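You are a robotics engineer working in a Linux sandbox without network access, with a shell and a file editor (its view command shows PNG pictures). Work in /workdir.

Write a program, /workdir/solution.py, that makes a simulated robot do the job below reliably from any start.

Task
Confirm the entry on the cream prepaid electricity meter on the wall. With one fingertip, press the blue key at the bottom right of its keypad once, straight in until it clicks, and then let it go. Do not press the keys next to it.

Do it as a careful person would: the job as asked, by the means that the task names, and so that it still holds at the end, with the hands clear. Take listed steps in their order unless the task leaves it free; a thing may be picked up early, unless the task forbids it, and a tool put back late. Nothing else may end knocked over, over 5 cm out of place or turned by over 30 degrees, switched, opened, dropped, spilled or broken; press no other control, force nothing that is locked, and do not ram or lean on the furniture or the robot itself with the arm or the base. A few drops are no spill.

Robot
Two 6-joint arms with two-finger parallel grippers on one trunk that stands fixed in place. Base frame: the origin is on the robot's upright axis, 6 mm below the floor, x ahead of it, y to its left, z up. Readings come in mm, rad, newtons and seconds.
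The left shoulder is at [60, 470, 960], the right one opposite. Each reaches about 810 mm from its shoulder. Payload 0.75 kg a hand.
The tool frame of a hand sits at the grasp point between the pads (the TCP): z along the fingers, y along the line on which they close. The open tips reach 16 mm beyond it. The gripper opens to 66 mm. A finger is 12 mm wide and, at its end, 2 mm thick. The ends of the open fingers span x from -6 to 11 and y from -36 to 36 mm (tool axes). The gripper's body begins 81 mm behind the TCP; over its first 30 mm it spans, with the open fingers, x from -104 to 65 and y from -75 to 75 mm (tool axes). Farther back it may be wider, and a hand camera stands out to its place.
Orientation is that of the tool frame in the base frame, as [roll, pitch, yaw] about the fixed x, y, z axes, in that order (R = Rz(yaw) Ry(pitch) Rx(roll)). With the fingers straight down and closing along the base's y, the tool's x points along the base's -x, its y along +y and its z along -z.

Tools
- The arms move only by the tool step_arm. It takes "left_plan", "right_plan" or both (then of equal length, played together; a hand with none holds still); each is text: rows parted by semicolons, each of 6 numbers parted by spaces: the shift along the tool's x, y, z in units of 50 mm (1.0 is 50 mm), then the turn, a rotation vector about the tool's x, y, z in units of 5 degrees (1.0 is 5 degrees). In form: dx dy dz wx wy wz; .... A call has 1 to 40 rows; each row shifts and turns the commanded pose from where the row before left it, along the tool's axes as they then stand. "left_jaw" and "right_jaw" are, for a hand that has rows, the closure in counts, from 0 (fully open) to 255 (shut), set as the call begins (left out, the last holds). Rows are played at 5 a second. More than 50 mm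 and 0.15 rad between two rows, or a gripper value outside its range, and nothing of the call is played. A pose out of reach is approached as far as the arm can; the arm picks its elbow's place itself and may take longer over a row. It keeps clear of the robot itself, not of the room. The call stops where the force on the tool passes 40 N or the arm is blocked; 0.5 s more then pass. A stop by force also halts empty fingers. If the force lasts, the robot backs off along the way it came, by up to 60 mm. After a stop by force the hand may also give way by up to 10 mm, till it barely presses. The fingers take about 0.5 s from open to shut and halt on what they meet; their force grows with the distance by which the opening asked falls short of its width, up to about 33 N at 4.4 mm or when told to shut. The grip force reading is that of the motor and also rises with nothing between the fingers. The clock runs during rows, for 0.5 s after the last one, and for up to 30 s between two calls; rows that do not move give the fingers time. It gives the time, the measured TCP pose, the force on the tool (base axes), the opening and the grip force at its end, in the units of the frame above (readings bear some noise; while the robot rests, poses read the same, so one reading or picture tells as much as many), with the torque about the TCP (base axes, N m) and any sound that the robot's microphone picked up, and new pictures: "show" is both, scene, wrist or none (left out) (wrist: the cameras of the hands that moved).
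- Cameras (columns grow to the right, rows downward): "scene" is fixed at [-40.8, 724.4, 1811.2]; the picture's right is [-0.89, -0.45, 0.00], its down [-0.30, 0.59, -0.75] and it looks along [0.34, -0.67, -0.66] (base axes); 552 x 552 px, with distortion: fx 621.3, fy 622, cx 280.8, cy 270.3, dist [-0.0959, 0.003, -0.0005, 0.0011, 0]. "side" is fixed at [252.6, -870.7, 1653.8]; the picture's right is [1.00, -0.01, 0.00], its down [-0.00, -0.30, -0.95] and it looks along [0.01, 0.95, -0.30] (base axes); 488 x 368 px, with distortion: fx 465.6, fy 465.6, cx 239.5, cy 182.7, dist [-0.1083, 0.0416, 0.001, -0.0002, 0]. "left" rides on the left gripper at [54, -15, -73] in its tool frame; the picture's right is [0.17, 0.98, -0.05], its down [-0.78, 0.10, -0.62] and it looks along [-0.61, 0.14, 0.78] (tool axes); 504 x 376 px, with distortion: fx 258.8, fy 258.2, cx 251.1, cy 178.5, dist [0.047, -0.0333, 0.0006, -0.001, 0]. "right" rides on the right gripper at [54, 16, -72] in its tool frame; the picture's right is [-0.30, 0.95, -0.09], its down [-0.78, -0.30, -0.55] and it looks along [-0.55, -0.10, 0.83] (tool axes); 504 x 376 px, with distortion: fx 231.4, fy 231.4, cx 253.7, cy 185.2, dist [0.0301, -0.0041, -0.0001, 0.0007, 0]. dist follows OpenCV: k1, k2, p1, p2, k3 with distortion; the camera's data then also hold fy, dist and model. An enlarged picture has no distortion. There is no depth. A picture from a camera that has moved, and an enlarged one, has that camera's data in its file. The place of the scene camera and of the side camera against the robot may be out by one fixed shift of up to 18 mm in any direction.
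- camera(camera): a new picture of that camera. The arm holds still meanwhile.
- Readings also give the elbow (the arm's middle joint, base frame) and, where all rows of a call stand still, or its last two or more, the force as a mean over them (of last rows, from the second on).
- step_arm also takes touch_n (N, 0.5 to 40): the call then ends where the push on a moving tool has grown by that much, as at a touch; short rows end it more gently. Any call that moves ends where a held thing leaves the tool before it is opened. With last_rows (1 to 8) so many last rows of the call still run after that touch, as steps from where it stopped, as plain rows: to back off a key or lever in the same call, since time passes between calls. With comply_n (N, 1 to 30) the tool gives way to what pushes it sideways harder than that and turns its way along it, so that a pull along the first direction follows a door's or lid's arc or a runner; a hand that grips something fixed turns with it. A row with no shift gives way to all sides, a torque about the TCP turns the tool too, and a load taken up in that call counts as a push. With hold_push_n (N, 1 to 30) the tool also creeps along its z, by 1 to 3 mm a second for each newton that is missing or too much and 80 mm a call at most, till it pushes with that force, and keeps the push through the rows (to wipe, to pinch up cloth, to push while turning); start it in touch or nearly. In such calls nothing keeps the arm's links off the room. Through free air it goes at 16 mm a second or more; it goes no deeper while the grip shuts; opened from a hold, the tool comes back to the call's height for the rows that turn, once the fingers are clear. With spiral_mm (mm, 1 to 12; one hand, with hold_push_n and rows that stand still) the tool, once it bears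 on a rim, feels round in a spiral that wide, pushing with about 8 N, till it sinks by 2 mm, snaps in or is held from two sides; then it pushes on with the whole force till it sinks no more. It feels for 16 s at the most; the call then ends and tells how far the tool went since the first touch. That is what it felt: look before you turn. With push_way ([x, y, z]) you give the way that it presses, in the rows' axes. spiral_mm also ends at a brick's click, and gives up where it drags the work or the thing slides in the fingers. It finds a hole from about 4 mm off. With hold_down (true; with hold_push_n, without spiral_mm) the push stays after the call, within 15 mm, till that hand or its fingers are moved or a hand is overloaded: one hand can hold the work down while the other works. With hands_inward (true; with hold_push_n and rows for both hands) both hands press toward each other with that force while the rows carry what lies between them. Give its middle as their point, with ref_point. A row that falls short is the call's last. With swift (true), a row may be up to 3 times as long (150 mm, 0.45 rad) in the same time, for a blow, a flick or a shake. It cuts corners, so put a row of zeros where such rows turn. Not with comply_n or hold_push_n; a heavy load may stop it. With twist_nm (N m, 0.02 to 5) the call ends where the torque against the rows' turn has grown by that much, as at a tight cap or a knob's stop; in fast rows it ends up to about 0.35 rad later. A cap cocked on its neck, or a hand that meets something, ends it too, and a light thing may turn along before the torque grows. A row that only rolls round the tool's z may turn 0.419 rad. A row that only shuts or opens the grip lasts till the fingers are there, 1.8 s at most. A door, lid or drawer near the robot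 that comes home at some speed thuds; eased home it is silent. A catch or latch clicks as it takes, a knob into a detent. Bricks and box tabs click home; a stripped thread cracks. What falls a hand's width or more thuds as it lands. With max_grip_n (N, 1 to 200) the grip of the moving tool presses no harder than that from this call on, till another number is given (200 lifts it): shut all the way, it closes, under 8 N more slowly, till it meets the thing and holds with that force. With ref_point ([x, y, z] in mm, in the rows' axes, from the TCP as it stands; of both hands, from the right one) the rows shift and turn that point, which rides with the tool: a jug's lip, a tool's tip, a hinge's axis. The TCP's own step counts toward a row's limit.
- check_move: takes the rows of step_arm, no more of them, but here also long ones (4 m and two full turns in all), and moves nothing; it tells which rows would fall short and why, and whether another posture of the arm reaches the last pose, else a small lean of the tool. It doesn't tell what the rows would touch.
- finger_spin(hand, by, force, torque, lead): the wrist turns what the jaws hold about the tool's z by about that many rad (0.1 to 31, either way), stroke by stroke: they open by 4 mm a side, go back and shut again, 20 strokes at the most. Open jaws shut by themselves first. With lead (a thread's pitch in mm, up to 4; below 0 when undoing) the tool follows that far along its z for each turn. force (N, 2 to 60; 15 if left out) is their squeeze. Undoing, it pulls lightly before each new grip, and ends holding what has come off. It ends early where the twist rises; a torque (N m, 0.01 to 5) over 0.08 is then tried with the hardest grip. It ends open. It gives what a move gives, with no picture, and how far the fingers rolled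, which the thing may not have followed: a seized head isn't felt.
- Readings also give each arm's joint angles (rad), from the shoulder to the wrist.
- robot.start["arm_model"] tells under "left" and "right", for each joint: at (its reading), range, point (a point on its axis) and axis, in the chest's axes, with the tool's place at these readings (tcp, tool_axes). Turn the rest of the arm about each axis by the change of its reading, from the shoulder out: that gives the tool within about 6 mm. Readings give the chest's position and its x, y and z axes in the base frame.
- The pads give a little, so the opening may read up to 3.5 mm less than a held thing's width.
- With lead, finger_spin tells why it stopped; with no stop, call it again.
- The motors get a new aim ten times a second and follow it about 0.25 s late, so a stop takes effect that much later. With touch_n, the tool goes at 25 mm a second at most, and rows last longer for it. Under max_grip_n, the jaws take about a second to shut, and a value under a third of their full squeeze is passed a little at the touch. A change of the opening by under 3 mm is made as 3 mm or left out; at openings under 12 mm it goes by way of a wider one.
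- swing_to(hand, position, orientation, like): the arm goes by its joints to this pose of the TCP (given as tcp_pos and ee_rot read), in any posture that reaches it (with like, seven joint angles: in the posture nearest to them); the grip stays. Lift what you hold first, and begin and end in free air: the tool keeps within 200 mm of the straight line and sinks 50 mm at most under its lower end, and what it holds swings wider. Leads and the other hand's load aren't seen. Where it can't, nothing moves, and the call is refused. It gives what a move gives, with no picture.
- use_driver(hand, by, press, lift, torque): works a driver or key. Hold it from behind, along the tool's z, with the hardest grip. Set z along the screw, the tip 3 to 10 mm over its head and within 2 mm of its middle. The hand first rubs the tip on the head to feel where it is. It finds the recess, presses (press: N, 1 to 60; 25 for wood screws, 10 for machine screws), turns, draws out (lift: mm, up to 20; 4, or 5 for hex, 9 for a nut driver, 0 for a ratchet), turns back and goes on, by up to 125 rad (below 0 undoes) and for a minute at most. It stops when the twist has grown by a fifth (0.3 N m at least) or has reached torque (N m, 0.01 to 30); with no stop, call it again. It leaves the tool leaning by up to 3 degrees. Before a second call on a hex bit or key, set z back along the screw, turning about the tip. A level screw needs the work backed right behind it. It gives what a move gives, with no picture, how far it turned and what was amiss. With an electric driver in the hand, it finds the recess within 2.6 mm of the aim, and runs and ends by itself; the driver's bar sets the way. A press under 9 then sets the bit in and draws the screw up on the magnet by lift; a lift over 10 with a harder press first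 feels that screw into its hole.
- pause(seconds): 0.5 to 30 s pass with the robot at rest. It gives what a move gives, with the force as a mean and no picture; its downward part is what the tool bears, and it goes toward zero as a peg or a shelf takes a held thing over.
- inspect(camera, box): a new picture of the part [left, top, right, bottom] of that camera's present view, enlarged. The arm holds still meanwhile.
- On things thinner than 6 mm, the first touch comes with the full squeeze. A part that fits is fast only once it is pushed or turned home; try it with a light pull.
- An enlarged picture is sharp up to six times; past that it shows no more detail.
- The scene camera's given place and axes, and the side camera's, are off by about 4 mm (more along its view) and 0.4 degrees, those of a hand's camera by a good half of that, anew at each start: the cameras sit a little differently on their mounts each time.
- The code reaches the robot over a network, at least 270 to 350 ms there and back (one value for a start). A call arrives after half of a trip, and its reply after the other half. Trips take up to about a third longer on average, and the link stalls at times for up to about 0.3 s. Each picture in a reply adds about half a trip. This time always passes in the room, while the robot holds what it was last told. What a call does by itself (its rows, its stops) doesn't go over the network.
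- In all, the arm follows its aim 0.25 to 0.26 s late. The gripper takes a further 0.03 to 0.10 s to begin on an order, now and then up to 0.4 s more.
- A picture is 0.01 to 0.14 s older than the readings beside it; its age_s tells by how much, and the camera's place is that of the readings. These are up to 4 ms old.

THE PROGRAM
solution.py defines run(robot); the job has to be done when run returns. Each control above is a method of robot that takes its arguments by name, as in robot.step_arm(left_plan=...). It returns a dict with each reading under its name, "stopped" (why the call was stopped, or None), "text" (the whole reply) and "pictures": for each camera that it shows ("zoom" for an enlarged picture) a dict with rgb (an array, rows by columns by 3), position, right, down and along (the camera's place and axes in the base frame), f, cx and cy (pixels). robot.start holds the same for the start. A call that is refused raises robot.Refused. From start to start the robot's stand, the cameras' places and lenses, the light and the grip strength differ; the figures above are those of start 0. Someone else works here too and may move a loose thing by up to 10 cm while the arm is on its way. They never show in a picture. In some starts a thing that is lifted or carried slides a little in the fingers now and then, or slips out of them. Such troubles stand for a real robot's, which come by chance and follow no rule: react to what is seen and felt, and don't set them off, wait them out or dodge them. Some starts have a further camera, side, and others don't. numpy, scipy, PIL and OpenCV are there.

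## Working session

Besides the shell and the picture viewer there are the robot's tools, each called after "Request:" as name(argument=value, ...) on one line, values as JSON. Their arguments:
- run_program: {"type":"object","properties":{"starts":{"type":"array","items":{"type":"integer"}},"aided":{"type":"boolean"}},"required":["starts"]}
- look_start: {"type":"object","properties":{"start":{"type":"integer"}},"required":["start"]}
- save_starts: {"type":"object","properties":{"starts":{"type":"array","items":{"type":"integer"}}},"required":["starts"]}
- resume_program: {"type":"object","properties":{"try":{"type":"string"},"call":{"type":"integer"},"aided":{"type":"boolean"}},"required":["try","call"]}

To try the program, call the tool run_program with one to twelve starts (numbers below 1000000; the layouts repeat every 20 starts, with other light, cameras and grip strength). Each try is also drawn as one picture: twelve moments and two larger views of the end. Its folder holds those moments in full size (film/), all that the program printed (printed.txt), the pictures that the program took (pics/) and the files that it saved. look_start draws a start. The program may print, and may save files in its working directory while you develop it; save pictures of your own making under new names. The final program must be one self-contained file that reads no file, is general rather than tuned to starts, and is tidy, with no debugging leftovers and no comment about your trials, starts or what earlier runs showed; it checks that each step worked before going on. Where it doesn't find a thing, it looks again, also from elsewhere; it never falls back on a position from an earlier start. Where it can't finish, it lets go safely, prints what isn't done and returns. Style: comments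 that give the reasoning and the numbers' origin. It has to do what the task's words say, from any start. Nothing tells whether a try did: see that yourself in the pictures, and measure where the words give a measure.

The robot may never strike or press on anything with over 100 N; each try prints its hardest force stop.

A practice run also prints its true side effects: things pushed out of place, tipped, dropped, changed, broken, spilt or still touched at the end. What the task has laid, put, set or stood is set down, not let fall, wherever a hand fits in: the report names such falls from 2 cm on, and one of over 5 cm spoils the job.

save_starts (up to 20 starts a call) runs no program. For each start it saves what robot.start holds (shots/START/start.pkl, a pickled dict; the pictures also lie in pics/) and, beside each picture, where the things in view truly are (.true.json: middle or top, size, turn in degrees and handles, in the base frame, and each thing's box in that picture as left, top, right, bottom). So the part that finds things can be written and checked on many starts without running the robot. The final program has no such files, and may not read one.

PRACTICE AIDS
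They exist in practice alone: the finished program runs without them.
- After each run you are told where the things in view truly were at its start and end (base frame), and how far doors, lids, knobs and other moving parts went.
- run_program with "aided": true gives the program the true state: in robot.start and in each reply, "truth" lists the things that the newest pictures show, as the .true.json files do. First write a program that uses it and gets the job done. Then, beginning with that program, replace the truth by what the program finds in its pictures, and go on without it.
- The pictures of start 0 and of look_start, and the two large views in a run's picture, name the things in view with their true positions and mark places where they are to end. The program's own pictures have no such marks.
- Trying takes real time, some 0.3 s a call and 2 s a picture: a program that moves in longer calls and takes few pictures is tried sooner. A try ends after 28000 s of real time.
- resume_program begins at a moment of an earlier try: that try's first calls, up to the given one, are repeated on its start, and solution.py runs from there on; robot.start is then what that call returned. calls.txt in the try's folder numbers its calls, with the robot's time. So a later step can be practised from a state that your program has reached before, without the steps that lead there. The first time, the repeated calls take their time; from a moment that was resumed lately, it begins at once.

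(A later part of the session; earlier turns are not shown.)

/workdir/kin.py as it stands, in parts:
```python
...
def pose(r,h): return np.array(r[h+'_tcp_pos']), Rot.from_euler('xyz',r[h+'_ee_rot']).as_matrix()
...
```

Request:
run_program(starts=[0,7], aided=true)

```text
start 0: the program ran to its end; ended at 99 s after 55 calls; force stops 0; side effects: none; picture: runs/003_start0/film.png
truly, at the start (base frame, mm): meter key enter middle [454.0, 69.0, 1232.0], slid to -0.0 (shut 0.0, open 3.0); meter key 0 middle [452.0, 97.0, 1232.0], slid to -0.0 (shut 0.0, open 3.0); meter key 9 middle [454.0, 69.0, 1260.0], slid to -0.0 (shut 0.0, open 3.0); room light switch middle [555.0, -449.0, 1129.0], turned to 16.0 degrees (shut 0.0, open 16.0); store light switch middle [557.0, -479.0, 1129.0], turned to 16.0 degrees (shut 0.0, open 16.0); sink light switch middle [553.0, -419.0, 1129.0], turned to 16.0 degrees (shut 0.0, open 16.0); geyser switch middle [510.0, -264.0, 1126.0], turned to 0.0 degrees (shut 0.0, open 16.0); breaker board cover middle [466.0, -265.0, 1353.0], turned to 0.0 degrees (shut 0.0, open 110.0); geyser thermostat dial middle [497.0, -208.0, 1130.0], turned to 60.0 degrees (shut 0.0, open 180.0); rice dispenser knob middle [630.0, 464.0, 1126.0], turned to 0.0 degrees (shut 0.0, open 180.0); meter key back middle [450.0, 125.0, 1232.0], slid to -0.0 (shut 0.0, open 3.0); meter key 7 middle [450.0, 125.0, 1260.0], slid to -0.0 (shut 0.0, open 3.0); meter key 4 middle [450.0, 125.0, 1288.0], slid to -0.0 (shut 0.0, open 3.0); meter key 1 middle [450.0, 125.0, 1316.0], slid to -0.0 (shut 0.0, open 3.0); meter key 8 middle [452.0, 97.0, 1260.0], slid to -0.0 (shut 0.0, open 3.0); meter key 5 middle [452.0, 97.0, 1288.0], slid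 to -0.0 (shut 0.0, open 3.0)
truly, at the end (base frame, mm): meter key enter middle [454.0, 69.0, 1232.0], slid to -0.0 (shut 0.0, open 3.0); meter key 0 middle [452.0, 97.0, 1232.0], slid to -0.0 (shut 0.0, open 3.0); meter key 9 middle [454.0, 69.0, 1260.0], slid to -0.0 (shut 0.0, open 3.0); meter supply lever middle [451.0, 27.0, 1256.0], turned to 50.0 degrees (shut 0.0, open 50.0); meter key 6 middle [454.0, 69.0, 1288.0], slid to -0.0 (shut 0.0, open 3.0); meter key 8 middle [452.0, 97.0, 1260.0], slid to -0.0 (shut 0.0, open 3.0); meter key 5 middle [452.0, 97.0, 1288.0], slid to -0.0 (shut 0.0, open 3.0); meter key back middle [450.0, 125.0, 1232.0], slid to -0.0 (shut 0.0, open 3.0); meter key 3 middle [454.0, 69.0, 1316.0], slid to -0.0 (shut 0.0, open 3.0); meter key 7 middle [450.0, 125.0, 1260.0], slid to -0.0 (shut 0.0, open 3.0); meter key 2 middle [452.0, 97.0, 1316.0], slid to -0.0 (shut 0.0, open 3.0); meter key 4 middle [450.0, 125.0, 1288.0], slid to -0.0 (shut 0.0, open 3.0); meter key 1 middle [450.0, 125.0, 1316.0], slid to -0.0 (shut 0.0, open 3.0); room light switch middle [555.0, -449.0, 1129.0], turned to 16.0 degrees (shut 0.0, open 16.0); store light switch middle [557.0, -479.0, 1129.0], turned to 16.0 degrees (shut 0.0, open 16.0); sink light switch middle [553.0, -419.0, 1129.0], turned to 16.0 degrees (shut 0.0, open 16.0)
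truly, parts that move: meter key enter slides from 0 (shut) to 3 (open) mm: -0 at the start, -0 to -0 on the way, -0 at the end; meter key 0 slides from 0 (shut) to 3 (open) mm: -0 at the start, -0 to -0 on the way, -0 at the end; meter key 9 slides from 0 (shut) to 3 (open) mm: -0 at the start, -0 to -0 on the way, -0 at the end; room light switch turns from 0 (shut) to 16 (open) degrees: 16 at the start, 16 to 16 on the way, 16 at the end; store light switch turns from 0 (shut) to 16 (open) degrees: 16 at the start, 16 to 16 on the way, 16 at the end; sink light switch turns from 0 (shut) to 16 (open) degrees: 16 at the start, 16 to 16 on the way, 16 at the end; geyser switch turns from 0 (shut) to 16 (open) degrees: 0 at the start, 0 to 0 on the way, 0 at the end; breaker board cover turns from 0 (shut) to 110 (open) degrees: 0 at the start, 0 to 0 on the way, 0 at the end

cmd [ 383.9   29.5 1232. ] err [ -0.1 -10.6 -21.6] q [ 1310.   448.  1099. -1560.  1391.  1498.] lag [ -6. -39.  -6.   3.  -6.   1.] F [-0.7 -3.  -5.2] None
cmd [ 388.9   29.9 1232. ] err [ -0.3  -9.6 -19.6] q [ 1300.   449.  1092. -1560.  1381.  1495.] lag [ -6. -36.  -6.   4.  -7.   2.] F [-3.1  5.2 -7.7] None
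cmd [ 393.9   30.3 1232. ] err [ -0.9  -8.5 -17.4] q [ 1290.   448.  1087. -1560.  1372.  1493.] lag [ -7. -31.  -8.   6.  -8.   1.] F [-3.   5.4 -6.6] None
cmd [ 388.9   29.9 1232. ] err [  1.9  -9.1 -17.8] q [ 1295.   450.  1086. -1560.  1377.  1494.] lag [ -2. -36.   0.   5.  -2.   3.] F [ 3.6 -6.9 -1. ] None
cmd [ 383.9   29.5 1232. ] err [  2.7 -10.1 -19.4] q [ 1304.   449.  1092. -1560.  1384.  1497.] lag [ -0. -39.   1.   3.   1.   3.] F [  5.8 -15.5   2. ] None
cmd [ 379.    29.1 1232. ] err [  3.1 -11.  -20.8] q [ 1314.   448.  1097. -1560.  1392.  1497.] lag [  1. -43.   2.   2.   3.   5.] F [  7.8 -23.3   4.6] None
cmd [ 374.    28.7 1232. ] err [  2.6 -11.6 -21.5] q [ 1326.   446.  1101. -1560.  1404.  1499.] lag [ -0. -44.   3.   1.   1.   6.] F [  7.2 -23.8   4.3] None
cmd [ 369.    28.3 1232. ] err [  2.9 -11.8 -22.1] q [ 1335.   444.  1107. -1561.  1414.  1503.] lag [  0. -45.   2.   1.   2.   4.] F [  7.6 -24.9   5.3] None
cmd [ 364.    27.9 1232. ] err [  2.8 -11.8 -21.5] q [ 1346.   442.  1109. -1562.  1425.  1503.] lag [  0. -46.   5.   1.   1.   6.] F [  7.  -25.    5.1] None
cmd [ 359.    27.5 1232. ] err [  2.3 -12.2 -22. ] q [ 1357.   441.  1113. -1563.  1438.  1505.] lag [ -1. -48.   6.   1.  -1.   5.] F [  6.6 -23.6   4.3] None
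cmd [ 354.    27.1 1232. ] err [  2.5 -11.6 -21.5] q [ 1367.   436.  1119. -1564.  1447.  1507.] lag [  0. -46.   3.   1.  -0.   4.] F [  7.  -25.    5.2] None
cmd [ 359.    27.5 1232. ] err [ -1.2 -11.3 -21.9] q [ 1364.   434.  1124. -1564.  1444.  1510.] lag [ -8. -41.  -5.   2.  -8.   0.] F [  3.1 -21.6   3.2] None
cmd [ 364.    27.9 1232. ] err [ -1.  -10.6 -21.6] q [ 1353.   433.  1125. -1565.  1431.  1510.] lag [ -7. -37. -11.   3.  -5.  -1.] F [-0.5 -6.2 -3.2] None
cmd [ 369.    28.3 1232. ] err [ -0.3  -9.7 -20.7] q [ 1341.   434.  1120. -1565.  1421.  1505.] lag [ -5. -36. -11.   5.  -5.   1.] F [-2.4  3.9 -7.6] None
cmd [ 374.    28.7 1232. ] err [ -1.1  -8.8 -17.8] q [ 1332.   433.  1113. -1565.  1412.  1503.] lag [ -7. -31.  -9.   6.  -7.   1.] F [-3.2  6.1 -7.9] None
[372.9, 19.9, 1214.2] [-3.6, 6.6, -7.6]
[372.9, 19.9, 1214.2] [-3.1, 6.6, -7.5]
[372.9, 19.9, 1214.2] [-3.3, 5.6, -7.2]

start 7: the program ran to its end; ended at 103 s after 55 calls; force stops 0; side effects: none; picture: runs/003_start7/film.png
truly, at the start (base frame, mm): meter key enter middle [499.0, -3.0, 1223.0], slid to -0.0 (shut 0.0, open 3.0); meter key 0 middle [501.0, 25.0, 1223.0], slid to -0.0 (shut 0.0, open 3.0); meter key 9 middle [499.0, -3.0, 1251.0], slid to -0.0 (shut 0.0, open 3.0); sink light switch middle [533.0, -500.0, 1120.0], turned to 16.0 degrees (shut 0.0, open 16.0); room light switch middle [531.0, -530.0, 1120.0], turned to 16.0 degrees (shut 0.0, open 16.0); store light switch middle [529.0, -560.0, 1120.0], turned to 16.0 degrees (shut 0.0, open 16.0); geyser switch middle [511.0, -341.0, 1117.0], turned to 0.0 degrees (shut 0.0, open 16.0); geyser thermostat dial middle [505.0, -283.0, 1122.0], turned to 60.0 degrees (shut 0.0, open 180.0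); breaker board cover middle [467.0, -336.0, 1345.0], turned to 0.0 degrees (shut 0.0, open 110.0); rice dispenser knob middle [726.0, 365.0, 1117.0], turned to 0.0 degrees (shut 0.0, open 180.0); 25 unit token slip middle [382.0, -411.0, 720.0], its own corners [[340.0, -367.0, 719.0], [325.0, -435.0, 719.0], [423.0, -456.0, 719.0], [438.0, -388.0, 719.0]], 100% lying open
truly, at the end (base frame, mm): meter key enter middle [499.0, -3.0, 1223.0], slid to -0.0 (shut 0.0, open 3.0); meter key 0 middle [501.0, 25.0, 1223.0], slid to -0.0 (shut 0.0, open 3.0); meter key 9 middle [499.0, -3.0, 1251.0], slid to -0.0 (shut 0.0, open 3.0); meter supply lever middle [491.0, -45.0, 1247.0], turned to 50.0 degrees (shut 0.0, open 50.0); meter key 8 middle [501.0, 25.0, 1251.0], slid to -0.0 (shut 0.0, open 3.0); meter key 6 middle [499.0, -3.0, 1279.0], slid to -0.0 (shut 0.0, open 3.0); meter key back middle [502.0, 53.0, 1223.0], slid to -0.0 (shut 0.0, open 3.0); meter key 5 middle [501.0, 25.0, 1279.0], slid to -0.0 (shut 0.0, open 3.0); meter key 7 middle [502.0, 53.0, 1251.0], slid to -0.0 (shut 0.0, open 3.0); meter key 3 middle [499.0, -3.0, 1307.0], slid to -0.0 (shut 0.0, open 3.0); meter key 4 middle [502.0, 53.0, 1279.0], slid to -0.0 (shut 0.0, open 3.0); meter key 2 middle [501.0, 25.0, 1307.0], slid to -0.0 (shut 0.0, open 3.0); meter key 1 middle [502.0, 53.0, 1307.0], slid to -0.0 (shut 0.0, open 3.0); geyser thermostat dial middle [505.0, -283.0, 1122.0], turned to 60.0 degrees (shut 0.0, open 180.0); breaker board cover middle [467.0, -336.0, 1345.0], turned to 0.0 degrees (shut 0.0, open 110.0); geyser switch middle [511.0, -341.0, 1117.0], turned to 0.0 degrees (shut 0.0, open 16.0)
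truly, parts that move: meter key enter slides from 0 (shut) to 3 (open) mm: -0 at the start, -0 to -0 on the way, -0 at the end; meter key 0 slides from 0 (shut) to 3 (open) mm: -0 at the start, -0 to -0 on the way, -0 at the end; meter key 9 slides from 0 (shut) to 3 (open) mm: -0 at the start, -0 to -0 on the way, -0 at the end; sink light switch turns from 0 (shut) to 16 (open) degrees: 16 at the start, 16 to 16 on the way, 16 at the end; room light switch turns from 0 (shut) to 16 (open) degrees: 16 at the start, 16 to 16 on the way, 16 at the end; store light switch turns from 0 (shut) to 16 (open) degrees: 16 at the start, 16 to 16 on the way, 16 at the end; geyser switch turns from 0 (shut) to 16 (open) degrees: 0 at the start, 0 to 0 on the way, 0 at the end; geyser thermostat dial turns from 0 (shut) to 180 (open) degrees: 60 at the start, 60 to 60 on the way, 60 at the end
 F [ -8.3 -20.4  -7.6] None
cmd [ 425.1  -32.7 1223. ] err [-2.5  2.1 -4.4] q [ 1224.   436.  1097. -1561.  1286.  1519.] lag [-7. -6. -7.  6. -8. -2.] F [ -8.4 -19.8  -7.9] None
cmd [ 430.1  -33.  1223. ] err [-2.3  0.6 -4.5] q [ 1212.   436.  1096. -1560.  1275.  1519.] lag [ -5.   0. -16.   7.  -7.  -6.] F [ -8.7 -20.1  -7.4] None
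cmd [ 435.1  -33.3 1223. ] err [-1.6  2.2 -5.5] q [ 1202.   448.  1080. -1558.  1262.  1512.] lag [ -5.  -5. -11.   7.  -4.  -4.] F [ -9.4 -20.5  -7.8] None
cmd [ 430.1  -33.  1223. ] err [ 0.8  3.7 -5.5] q [ 1208.   448.  1080. -1558.  1264.  1512.] lag [ -1. -12.  -0.   5.   3.   1.] F [-0.3 -4.8 -0.2] None
cmd [ 425.1  -32.7 1223. ] err [ 2.1  4.8 -8.1] q [ 1216.   449.  1086. -1558.  1274.  1514.] lag [  1. -18.   3.   3.   4.   3.] F [ 5.4 10.4  6.1] None
cmd [ 420.1  -32.4 1223. ] err [ 1.9  6.7 -9.8] q [ 1228.   449.  1090. -1557.  1284.  1515.] lag [ -1. -25.   9.   1.   3.   5.] F [ 6.  12.3  6. ] None
cmd [ 415.1  -32.1 1223. ] err [  2.    8.2 -13.4] q [ 1239.   449.  1101. -1559.  1295.  1521.] lag [ -1. -30.   7.   1.   3.   3.] F [ 7.3 15.9  5.8] None
cmd [ 410.1  -31.8 1223. ] err [  2.4   9.5 -16.4] q [ 1249.   451.  1107. -1560.  1307.  1524.] lag [ -1. -37.   9.   1.   1.   4.] F [ 7.5 17.1  4.6] None
cmd [ 405.1  -31.5 1223. ] err [  2.6  10.9 -18.9] q [ 1259.   449.  1117. -1561.  1315.  1529.] lag [ -1. -41.   8.   1.   2.   2.] F [ 8.1 21.6  5. ] None
cmd [ 400.1  -31.2 1223. ] err [  3.1  12.1 -20. ] q [ 1269.   448.  1123. -1562.  1323.  1528.] lag [ -1. -45.  10.   1.   5.   6.] F [ 8.3 23.   5.4] None
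cmd [ 395.1  -30.9 1223. ] err [  3.8  11.6 -19.6] q [ 1278.   445.  1126. -1563.  1336.  1530.] lag [  1. -47.  14.   1.   3.   7.] F [ 8.7 23.4  5. ] None
cmd [ 400.1  -31.2 1223. ] err [  0.6  10.1 -19.7] q [ 1273.   443.  1131. -1563.  1334.  1533.] lag [ -5. -40.   2.   2.  -6.   1.] F [ 4.  18.   2.6] None
cmd [ 405.1  -31.5 1223. ] err [  0.7   9.  -19.7] q [ 1262.   442.  1132. -1563.  1321.  1533.] lag [ -4. -34.  -7.   3.  -3.  -2.] F [-0.   4.9 -3. ] None
cmd [ 410.1  -31.8 1223. ] err [  0.6   7.4 -19.7] q [ 1251.   442.  1133. -1564.  1311.  1533.] lag [ -4. -28. -16.   5.  -4.  -6.] F [-2.  -2.1 -5.9] None
cmd [ 415.1  -32.1 1223. ] err [  0.2   6.2 -15. ] q [ 1241.   443.  1118. -1564.  1302.  1526.] lag [ -4. -24. -10.   6.  -5.  -2.] F [ -4.8 -10.4  -8. ] None
[415.3, -25.9, 1208.0] [-4.5, -10.9, -8.8]
[415.3, -25.9, 1208.0] [-4.2, -10.0, -8.0]
[415.4, -25.9, 1208.1] [-5.6, -11.9, -7.5]
```

```bash
cd /workdir; head -38 runs/003_start0/printed.txt | sed 's/  */ /g; s/\. / /g; s/None//'; python3 -c "
import pickle,numpy as np,cv2
ims=[]
for s in (0,7):
  S,L=pickle.load(open(f'runs/003_start{s}/log.pkl','rb'))
  P=[r['pictures'][h]['rgb'] for h,p,R,r in L if r['pictures']]
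  ims.append(np.hstack([P[0],P[1],P[-7]]))
cv2.imwrite('v.png',np.vstack(ims)[...,::-1])
"; python3 -c "import matplotlib"
```

```text
cmd [ 270 350 1200.] err [ 1.3 -0.8 -0.6] q [ 527 -934 2113 -10 926 1.] lag [-16 -9 6 24 -6 -16.] F [ 6.6 -1.2 10 ] 
cmd [ 280 100 1260.] err [-2 -0.1 -3.9] q [ 1459 -96 1466 -1142 1303 1228.] lag [ -8 1 -16 10 -4 -3.] F [ 0.3 13 -10 ] 
cmd [ 344.1 26.3 1232 ] err [-2.8 -2.3 -4.2] q [ 1395 388 1143 -1570 1470 1511.] lag [ -6 -2 -13 5 -1 3.] F [-3.1 19.4 -6.8] 
cmd [ 374 28.7 1232 ] err [-3.4 -1.3 -3.9] q [ 1333 404 1117 -1567 1414 1505.] lag [ -8 -2 -13 8 -8 -1.] F [-5.9 20.5 -7.7] 
cmd [ 374 28.7 1237 ] err [-3.2 -1 -4.1] q [ 1332 403 1102 -1564 1412 1491.] lag [ -7 0 -17 8 -7 -5.] F [-7.1 21 -7.9] 
cmd [ 374 28.7 1242 ] err [-2.8 -1.7 -4.3] q [ 1332 409 1078 -1561 1413 1470.] lag [ -7 -3 -12 8 -7 -2.] F [-6.7 21.1 -8.1] 
cmd [ 374 28.7 1247 ] err [-2.7 -1.5 -3.7] q [ 1331 410 1056 -1557 1413 1451.] lag [ -6 -2 -11 7 -7 -1.] F [-7 21.3 -9 ] 
cmd [ 374 28.7 1252 ] err [-2.8 -1.9 -3.9] q [ 1332 414 1033 -1554 1414 1432.] lag [ -7 -4 -10 7 -7 -1.] F [-6.1 22 -9.4] 
cmd [ 374 28.7 1247 ] err [-2.7 -2.4 0.6] q [ 1332 415 1033 -1554 1413 1442.] lag [-7 -8 12 4 -7 8.] F [-0.6 -1.5 4.8] 
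cmd [ 374 28.7 1242 ] err [-2.1 -3.2 -3.6] q [ 1331 416 1061 -1554 1412 1463.] lag [ -6 -10 4 0 -6 5.] F [-0.1 -5.6 6.6] 
cmd [ 374 28.7 1237 ] err [-2 -3.5 -2.7] q [ 1331 417 1072 -1556 1414 1478.] lag [ -6 -13 13 0 -8 8.] F [ 0 -6.8 6.3] 
cmd [ 374 28.7 1232 ] err [-2 -3.9 -4.6] q [ 1331 416 1097 -1560 1413 1497.] lag [ -6 -14 7 1 -7 7.] F [ 0.4 -7.5 5.7] 
cmd [ 374 28.7 1227 ] err [-2.1 -4.3 -4.9] q [ 1332 417 1113 -1563 1414 1515.] lag [ -7 -16 10 1 -9 7.] F [ 0.4 -8.4 6.4] 
cmd [ 374 28.7 1222 ] err [-2 -4.2 -5 ] q [ 1331 414 1134 -1566 1411 1534.] lag [ -6 -14 6 1 -6 6.] F [ 0.7 -8.6 5.9] 
cmd [ 374 28.7 1217 ] err [-2 -4.6 -7.1] q [ 1332 417 1153 -1569 1414 1551.] lag [ -7 -18 5 1 -9 5.] F [ 1.3 -10.5 5.7] 
cmd [ 374 28.7 1212 ] err [-2 -4.6 -6.9] q [ 1332 417 1170 -1571 1413 1569.] lag [ -6 -17 5 1 -8 4.] F [ 1.3 -10 5.6] 
cmd [ 374 28.7 1217 ] err [ -1.4 -4.5 -11.4] q [ 1330 416 1170 -1572 1410 1557.] lag [ -5 -16 -12 4 -5 -1.] F [-3.7 9 -4.6] 
cmd [ 374 28.7 1222 ] err [ -1.6 -4.7 -10.9] q [ 1331 416 1153 -1572 1411 1541.] lag [ -6 -16 -12 7 -6 -1.] F [-4.7 13.7 -7.2] 
cmd [ 374 28.7 1227 ] err [ -1.5 -4.4 -10.1] q [ 1330 416 1135 -1570 1410 1524.] lag [ -5 -15 -12 7 -5 -2.] F [-4.4 14.1 -7.2] 
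cmd [ 374 28.7 1232 ] err [-1.7 -3.9 -9.4] q [ 1331 415 1117 -1567 1412 1505.] lag [ -5 -13 -13 8 -6 -1.] F [-4.9 14.8 -7.6] 
cmd [ 373.6 33.7 1232 ] err [ -0.5 -9.4 -14.5] q [ 1329 418 1128 -1567 1411 1512.] lag [ -6 -36 8 5 -8 4.] F [ 2.6 -17.5 5.2] 
cmd [ 373.2 38.7 1232 ] err [ -0.4 -12.4 -20.2] q [ 1329 410 1158 -1566 1411 1520.] lag [ -7 -47 9 4 -9 7.] F [ 4.4 -24.6 4.9] 
cmd [ 372.8 43.7 1232 ] err [ -0.4 -12.4 -20.6] q [ 1327 389 1190 -1566 1408 1533.] lag [ -7 -46 6 2 -9 5.] F [ 4.4 -24.4 4.5] 
cmd [ 372.4 48.7 1232 ] err [ -0.2 -12.2 -20.9] q [ 1325 369 1222 -1568 1405 1546.] lag [ -7 -45 3 2 -7 1.] F [ 4.2 -23.9 4.2] 
cmd [ 372.8 43.7 1232 ] err [ -0.7 -7.1 -16.3] q [ 1325 369 1208 -1568 1406 1537.] lag [ -5 -26 -12 3 -6 0.] F [-2.5 6.3 -7.5] 
cmd [ 373.2 38.7 1232 ] err [-1 -2.3 -5.4] q [ 1325 370 1173 -1568 1406 1526.] lag [-3 -8 -7 5 -4 1.] F [-4.1 17.4 -7.2] 
cmd [ 373.6 33.7 1232 ] err [-0.3 -1.1 -3.6] q [ 1325 387 1143 -1568 1406 1514.] lag [-1 -5 -8 7 -3 1.] F [-4.9 20.5 -7.5] 
cmd [ 374 28.7 1232 ] err [ 0.4 -0.7 -3.2] q [ 1325 405 1114 -1567 1404 1503.] lag [ 1 -2 -10 7 1 1.] F [-4.1 21.3 -7.8] 
cmd [ 374.4 23.7 1232 ] err [ 0.4 -0.8 -4.2] q [ 1326 424 1086 -1565 1405 1494.] lag [ 1 -2 -15 7 2 -2.] F [-3.8 21.7 -8 ] 
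cmd [ 374.8 18.8 1232 ] err [ 0.1 -0.5 -3.7] q [ 1328 444 1054 -1563 1407 1481.] lag [ 0 0 -16 8 2 -2.] F [-4.2 22.3 -8.2] 
cmd [ 375.2 13.8 1232 ] err [-0.1 -0.8 -4.2] q [ 1331 468 1016 -1561 1412 1467.] lag [ -1 -2 -14 8 -1 -2.] F [-4.2 23.2 -8.6] 
cmd [ 375.6 8.8 1232 ] err [ 0 -1.4 -4.1] q [ 1332 492 976 -1559 1413 1451.] lag [ -1 -4 -11 7 0 -1.] F [-4.4 23.8 -8.7] 
cmd [ 375.2 13.8 1232 ] err [ 0.6 -6.8 -9.5] q [ 1332 493 990 -1558 1414 1457.] lag [ -2 -27 12 5 -3 9.] F [ 3.5 -12.4 6.4] 
cmd [ 374.8 18.8 1232 ] err [ 0.9 -12.4 -22.8] q [ 1333 492 1032 -1558 1414 1474.] lag [ -4 -48 6 2 -5 5.] F [ 6.4 -26.2 6 ] 
cmd [ 374.4 23.7 1232 ] err [ 0.3 -12.4 -22.2] q [ 1332 469 1067 -1558 1412 1487.] lag [ -5 -46 5 1 -5 5.] F [ 5.7 -26.3 5.5] 
cmd [ 374 28.7 1232 ] err [ -0.2 -12.4 -21.6] q [ 1332 449 1098 -1560 1412 1498.] lag [ -7 -46 6 1 -7 6.] F [ 4.9 -25.9 5.5] 
cmd [ 379 29.1 1232 ] err [ -0.7 -11.7 -21.6] q [ 1322 449 1098 -1560 1402 1498.] lag [ -7 -43 0 2 -8 4.] F [ 1.5 -12.5 -0.8] 
cmd [ 383.9 29.5 1232 ] err [ -0.1 -10.6 -21.6] q [ 1310 448 1099 -1560 1391 1498.] lag [ -6 -39 -6 3 -6 1.] F [-0.7 -3 -5.2] Traceback (most recent call last):
  File "<string>", line 1, in <module>
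    import matplotlib
ModuleNotFoundError: No module named 'matplotlib'
```

View /workdir/v.png

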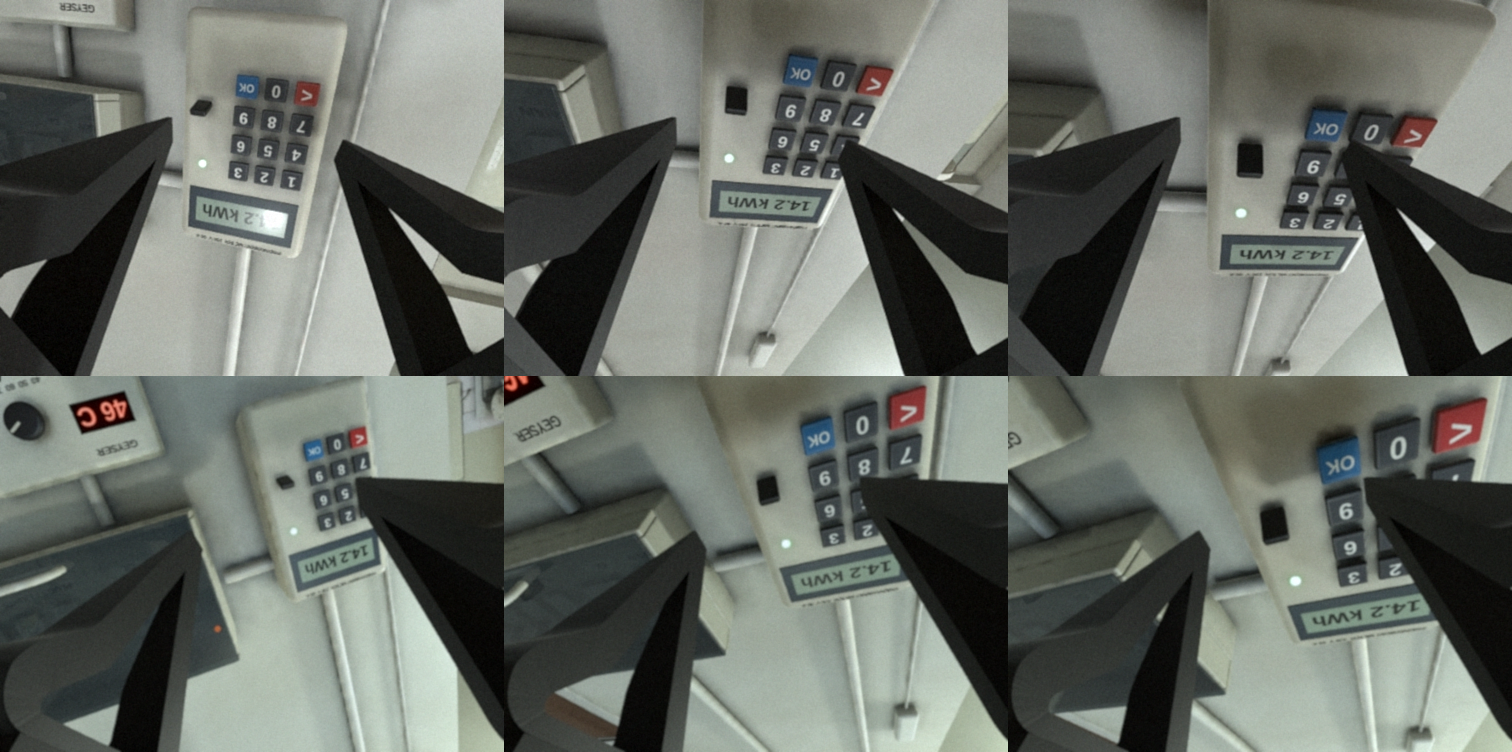

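```bash
cd /workdir; cat > tipv.py <<'E'
from kin import *
import cv2
def proj(pic,P):
    A=np.array([pic['right'],pic['down'],pic['along']]);X=(np.array(P,float)-pic['position'])@A.T
    K=np.array([[pic['f'],0,pic['cx']],[0,pic.get('fy',pic['f']),pic['cy']],[0,0,1]])
    return cv2.projectPoints(X,np.zeros(3),np.zeros(3),K,np.array(pic.get('dist',np.zeros(5)),float))[0][:,0]
if __name__=='__main__':
  out=[]
  for i in (0,2,4,8,12,14):
    s=pickle.load(open(f'shots/{i}/start.pkl','rb'));row=[]
    for h in('left','right'):
        pic=s['pictures'][h];p,R=pose(s,h)
        for sg in(-1,1):
            uv=proj(pic,np.array([[6,33*sg,16],[-6,33*sg,16],[6,35*sg,16]])@R.T+p)
            c=uv[:2].mean(0).round().astype(int);Z=4;W=36
            im=cv2.resize(pic['rgb'][c[1]-W:c[1]+W,c[0]-W:c[0]+W],None,fx=Z,fy=Z,interpolation=cv2.INTER_CUBIC)
            im=(255*(im/255)**0.6).astype(np.uint8)
            for u in uv: cv2.circle(im,tuple(((u-c+W+.5)*Z).astype(int)),2,(255,0,0),-1)
            row.append(im)
    out.append(np.vstack(row))
  cv2.imwrite('v.png',np.hstack(out)[...,::-1])
E
python3 tipv.py
```

```text
(no output)
```

View /workdir/v.png

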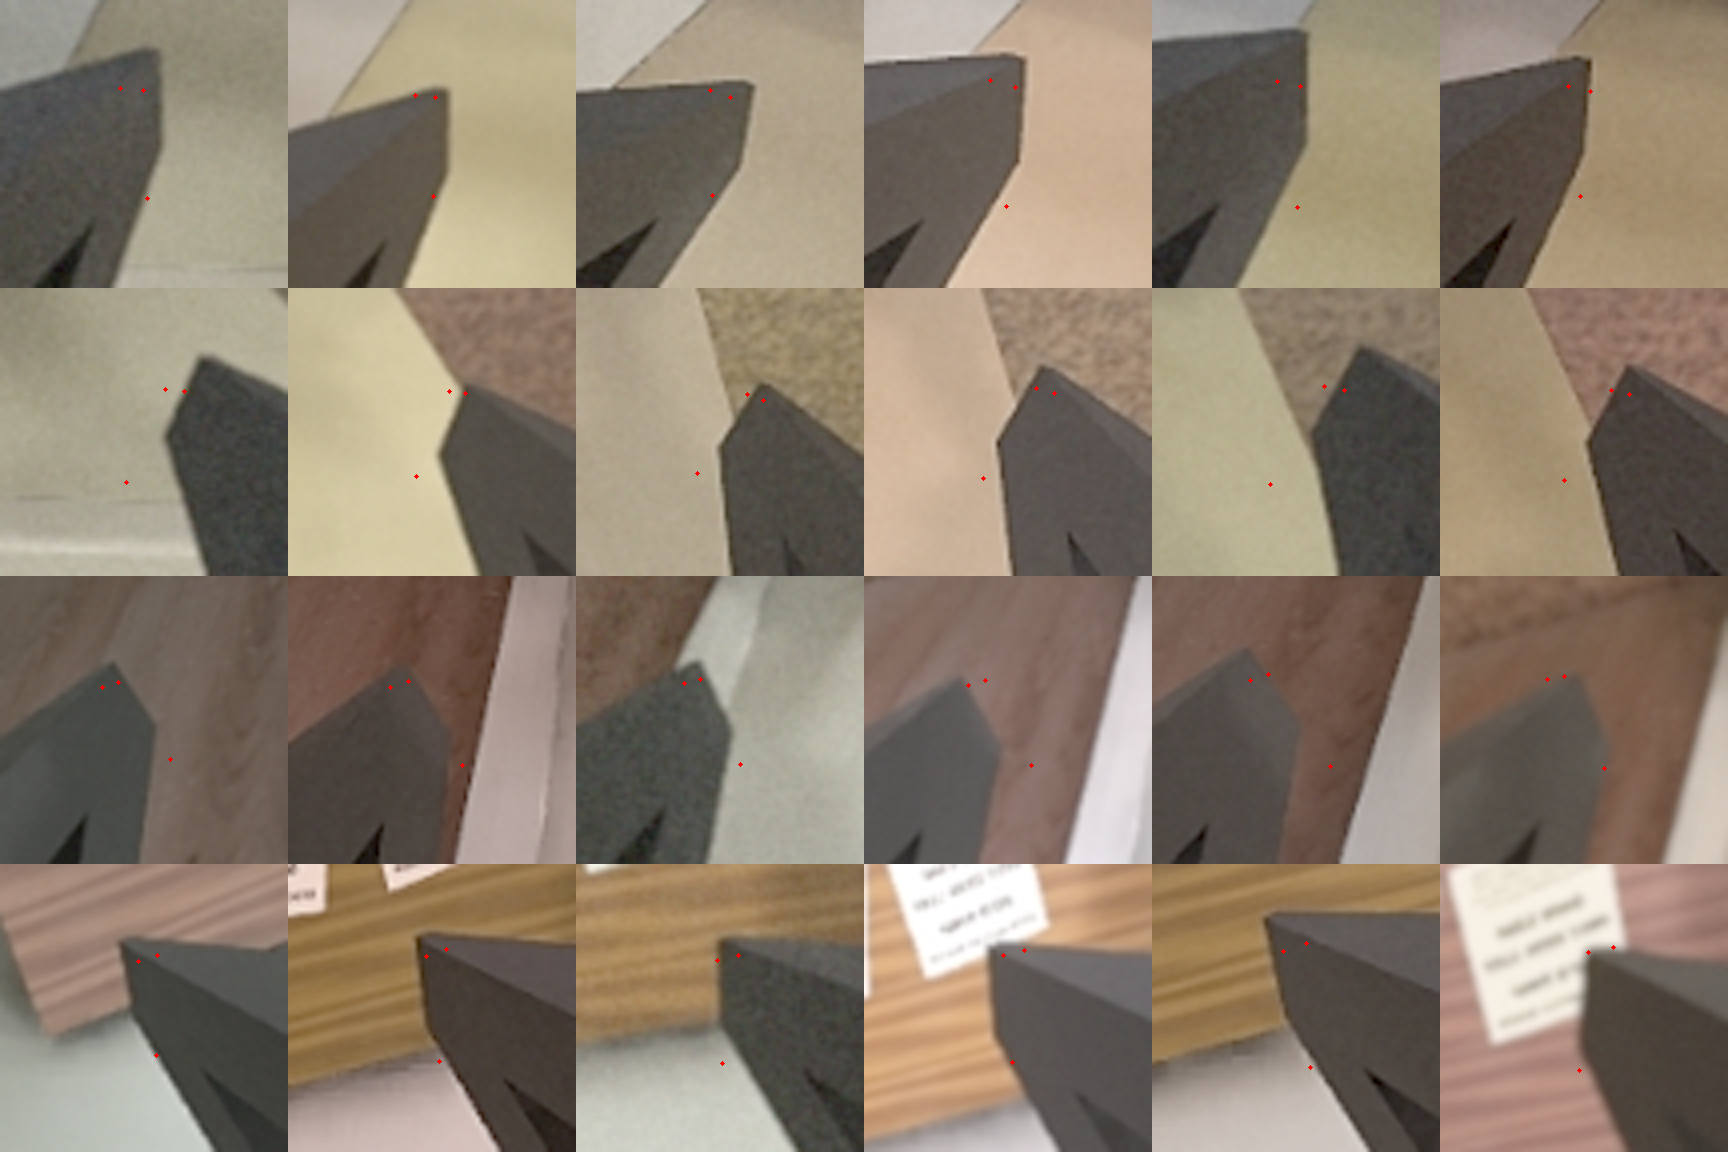

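```bash
cd /workdir; cat > tipfit.py <<'E'
from kin import *
from tipv import proj
import cv2
from scipy.ndimage import map_coordinates,gaussian_filter
from scipy.optimize import least_squares
def segs(m):
    xa,xb,y0,s1,s2,t2,th=m
    A=np.array([xa,y0,16]);B=np.array([xb,y0,16]);A2=A+[0,th,0]
    S=[(A2+np.array([s2,t2,-1])*16,A2),(A,B),(B,B+np.array([s1,0,-1])*16)]
    M=np.array([1,-1,1])
    return S+[(b*M,a*M) for a,b in S]
ts=np.linspace(.15,.85,8)
def pts(m):
    S=segs(m)
    return np.concatenate([a+(b-a)*ts[:,None] for a,b in S]),np.concatenate([np.tile((b-a)/np.linalg.norm(b-a),(len(ts),1)) for a,b in S])
D=[]
for i in range(20):
    s=pickle.load(open(f'shots/{i}/start.pkl','rb'))
    for h in('left','right'):
        pic=s['pictures'][h];g=np.log(gaussian_filter(pic['rgb'][...,0].astype(float),.8)+15)
        D.append((pic,*pose(s,h),g))
m=np.array([8,-2.5,33.5,-.2,.2,.4,1.5]);off=np.zeros((len(D),3))
for W in (12,9,6,4,3):
    obs=[]
    P,Tn=pts(m)
    for (pic,p,R,g),o in zip(D,off):
        uv=proj(pic,(P+o)@R.T+p);t=proj(pic,(P+o+Tn*.1)@R.T+p)-uv;t/=np.linalg.norm(t,axis=1)[:,None];n=np.c_[-t[:,1],t[:,0]]
        d=np.arange(-W,W+.01,.1);X=uv[:,None]+n[:,None]*d[None,:,None]
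        f=lambda X:map_coordinates(np.exp(g) if W<5 else g,[X[...,1],X[...,0]],order=1)
        G=f(X+n[:,None])-f(X-n[:,None]);j=G.argmax(1)
        obs.append((uv+n*d[j][:,None],n))
    def res(x):
        P,_=pts(x[:7]);O=x[7:].reshape(-1,3)
        return np.concatenate([((proj(pic,(P+o)@R.T+p)-u)*n).sum(1) for (pic,p,R,g),o,(u,n) in zip(D,O,obs)]+[O.ravel()*.1,(x[:7]-m)*.1])
    r=least_squares(res,np.r_[m,off.ravel()],loss='soft_l1',f_scale=.5,max_nfev=25)
    m=r.x[:7];off=r.x[7:].reshape(-1,3);print(W,m,np.median(abs(r.fun)),off.mean(0),off.std(0))
print(off.reshape(-1,6))
print(np.median(r.fun[:48*40].reshape(40,6,8),axis=0))
E
time python3 tipfit.py
```

```text
12 [ 8.06 -1.57 33.03 -0.17  0.22  0.4   1.92] 0.29914734632351725 [ 0.03 -0.02  0.39] [1.95 1.19 2.47]
9 [ 8.14 -1.31 32.86 -0.17  0.23  0.38  2.36] 0.27291804654553664 [ 0.01 -0.02 -0.02] [1.93 1.19 2.51]
6 [ 8.2  -1.24 32.85 -0.17  0.22  0.38  2.37] 0.2748220782741378 [-0.   -0.03 -0.09] [1.94 1.19 2.51]
4 [ 8.35 -1.29 32.75 -0.17  0.21  0.41  2.43] 0.2548244843980367 [-0.01 -0.05 -0.04] [1.95 1.18 2.52]
3 [ 8.37 -1.23 32.73 -0.17  0.22  0.4   2.5 ] 0.2668305943204279 [-0.01 -0.05 -0.11] [1.95 1.18 2.52]
[[ 2.09  1.48 -1.14 -1.26 -0.66  2.61]
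 [ 1.48  0.55 -4.17 -1.31  1.07  0.55]
 [-1.04  1.27 -0.96 -1.39 -0.04  1.67]
 [ 1.7  -0.75 -1.98  0.22  1.54 -2.85]
 [-1.49  1.48  1.82 -0.51  0.42  0.59]
 [ 2.43 -0.53 -1.09  1.39 -1.72  1.96]
 [-2.51  3.19  2.59 -3.36 -0.04 -1.91]
 [ 1.85 -2.09 -4.69  2.1  -1.31 -1.35]
 [-0.71  0.03  1.58 -0.64 -1.49 -1.57]
 [-0.41 -0.13  1.79 -0.03 -1.64 -0.18]
 [ 2.58  0.83 -0.09 -3.22  1.39 -0.5 ]
 [ 0.24 -0.86  1.42 -1.   -0.49 -1.24]
 [ 2.71  0.5  -1.37  0.6  -0.62  0.51]
 [ 0.06  0.77 -2.85  1.74  0.93  4.32]
 [ 1.   -0.22 -0.93 -3.31  0.6   1.98]
 [ 0.58  0.03  1.48  1.18  0.49 -3.86]
 [ 0.88  2.02 -1.61 -3.78 -1.51  4.44]
 [ 3.92 -1.07 -2.9  -0.89 -1.53  1.59]
 [ 3.48 -0.66 -4.27 -1.84 -1.5   0.76]
 [-0.81 -1.12 -1.73 -3.04 -0.7   7.2 ]]
[[ 0.03 -0.08 -0.08 -0.04 -0.   -0.02 -0.03 -0.02]
 [-0.03  0.   -0.04 -0.09 -0.01 -0.1  -0.12 -0.09]
 [-0.02  0.07  0.1   0.09  0.26  0.23  0.32  0.18]
 [ 0.11  0.08  0.08  0.09  0.    0.03  0.12  0.15]
 [-0.11 -0.01 -0.06 -0.02 -0.11  0.02 -0.02 -0.02]
 [ 0.28  0.36  0.34  0.19  0.11  0.14 -0.02 -0.07]]
real	0m13.140s
user	0m18.419s
sys	0m0.284s
```

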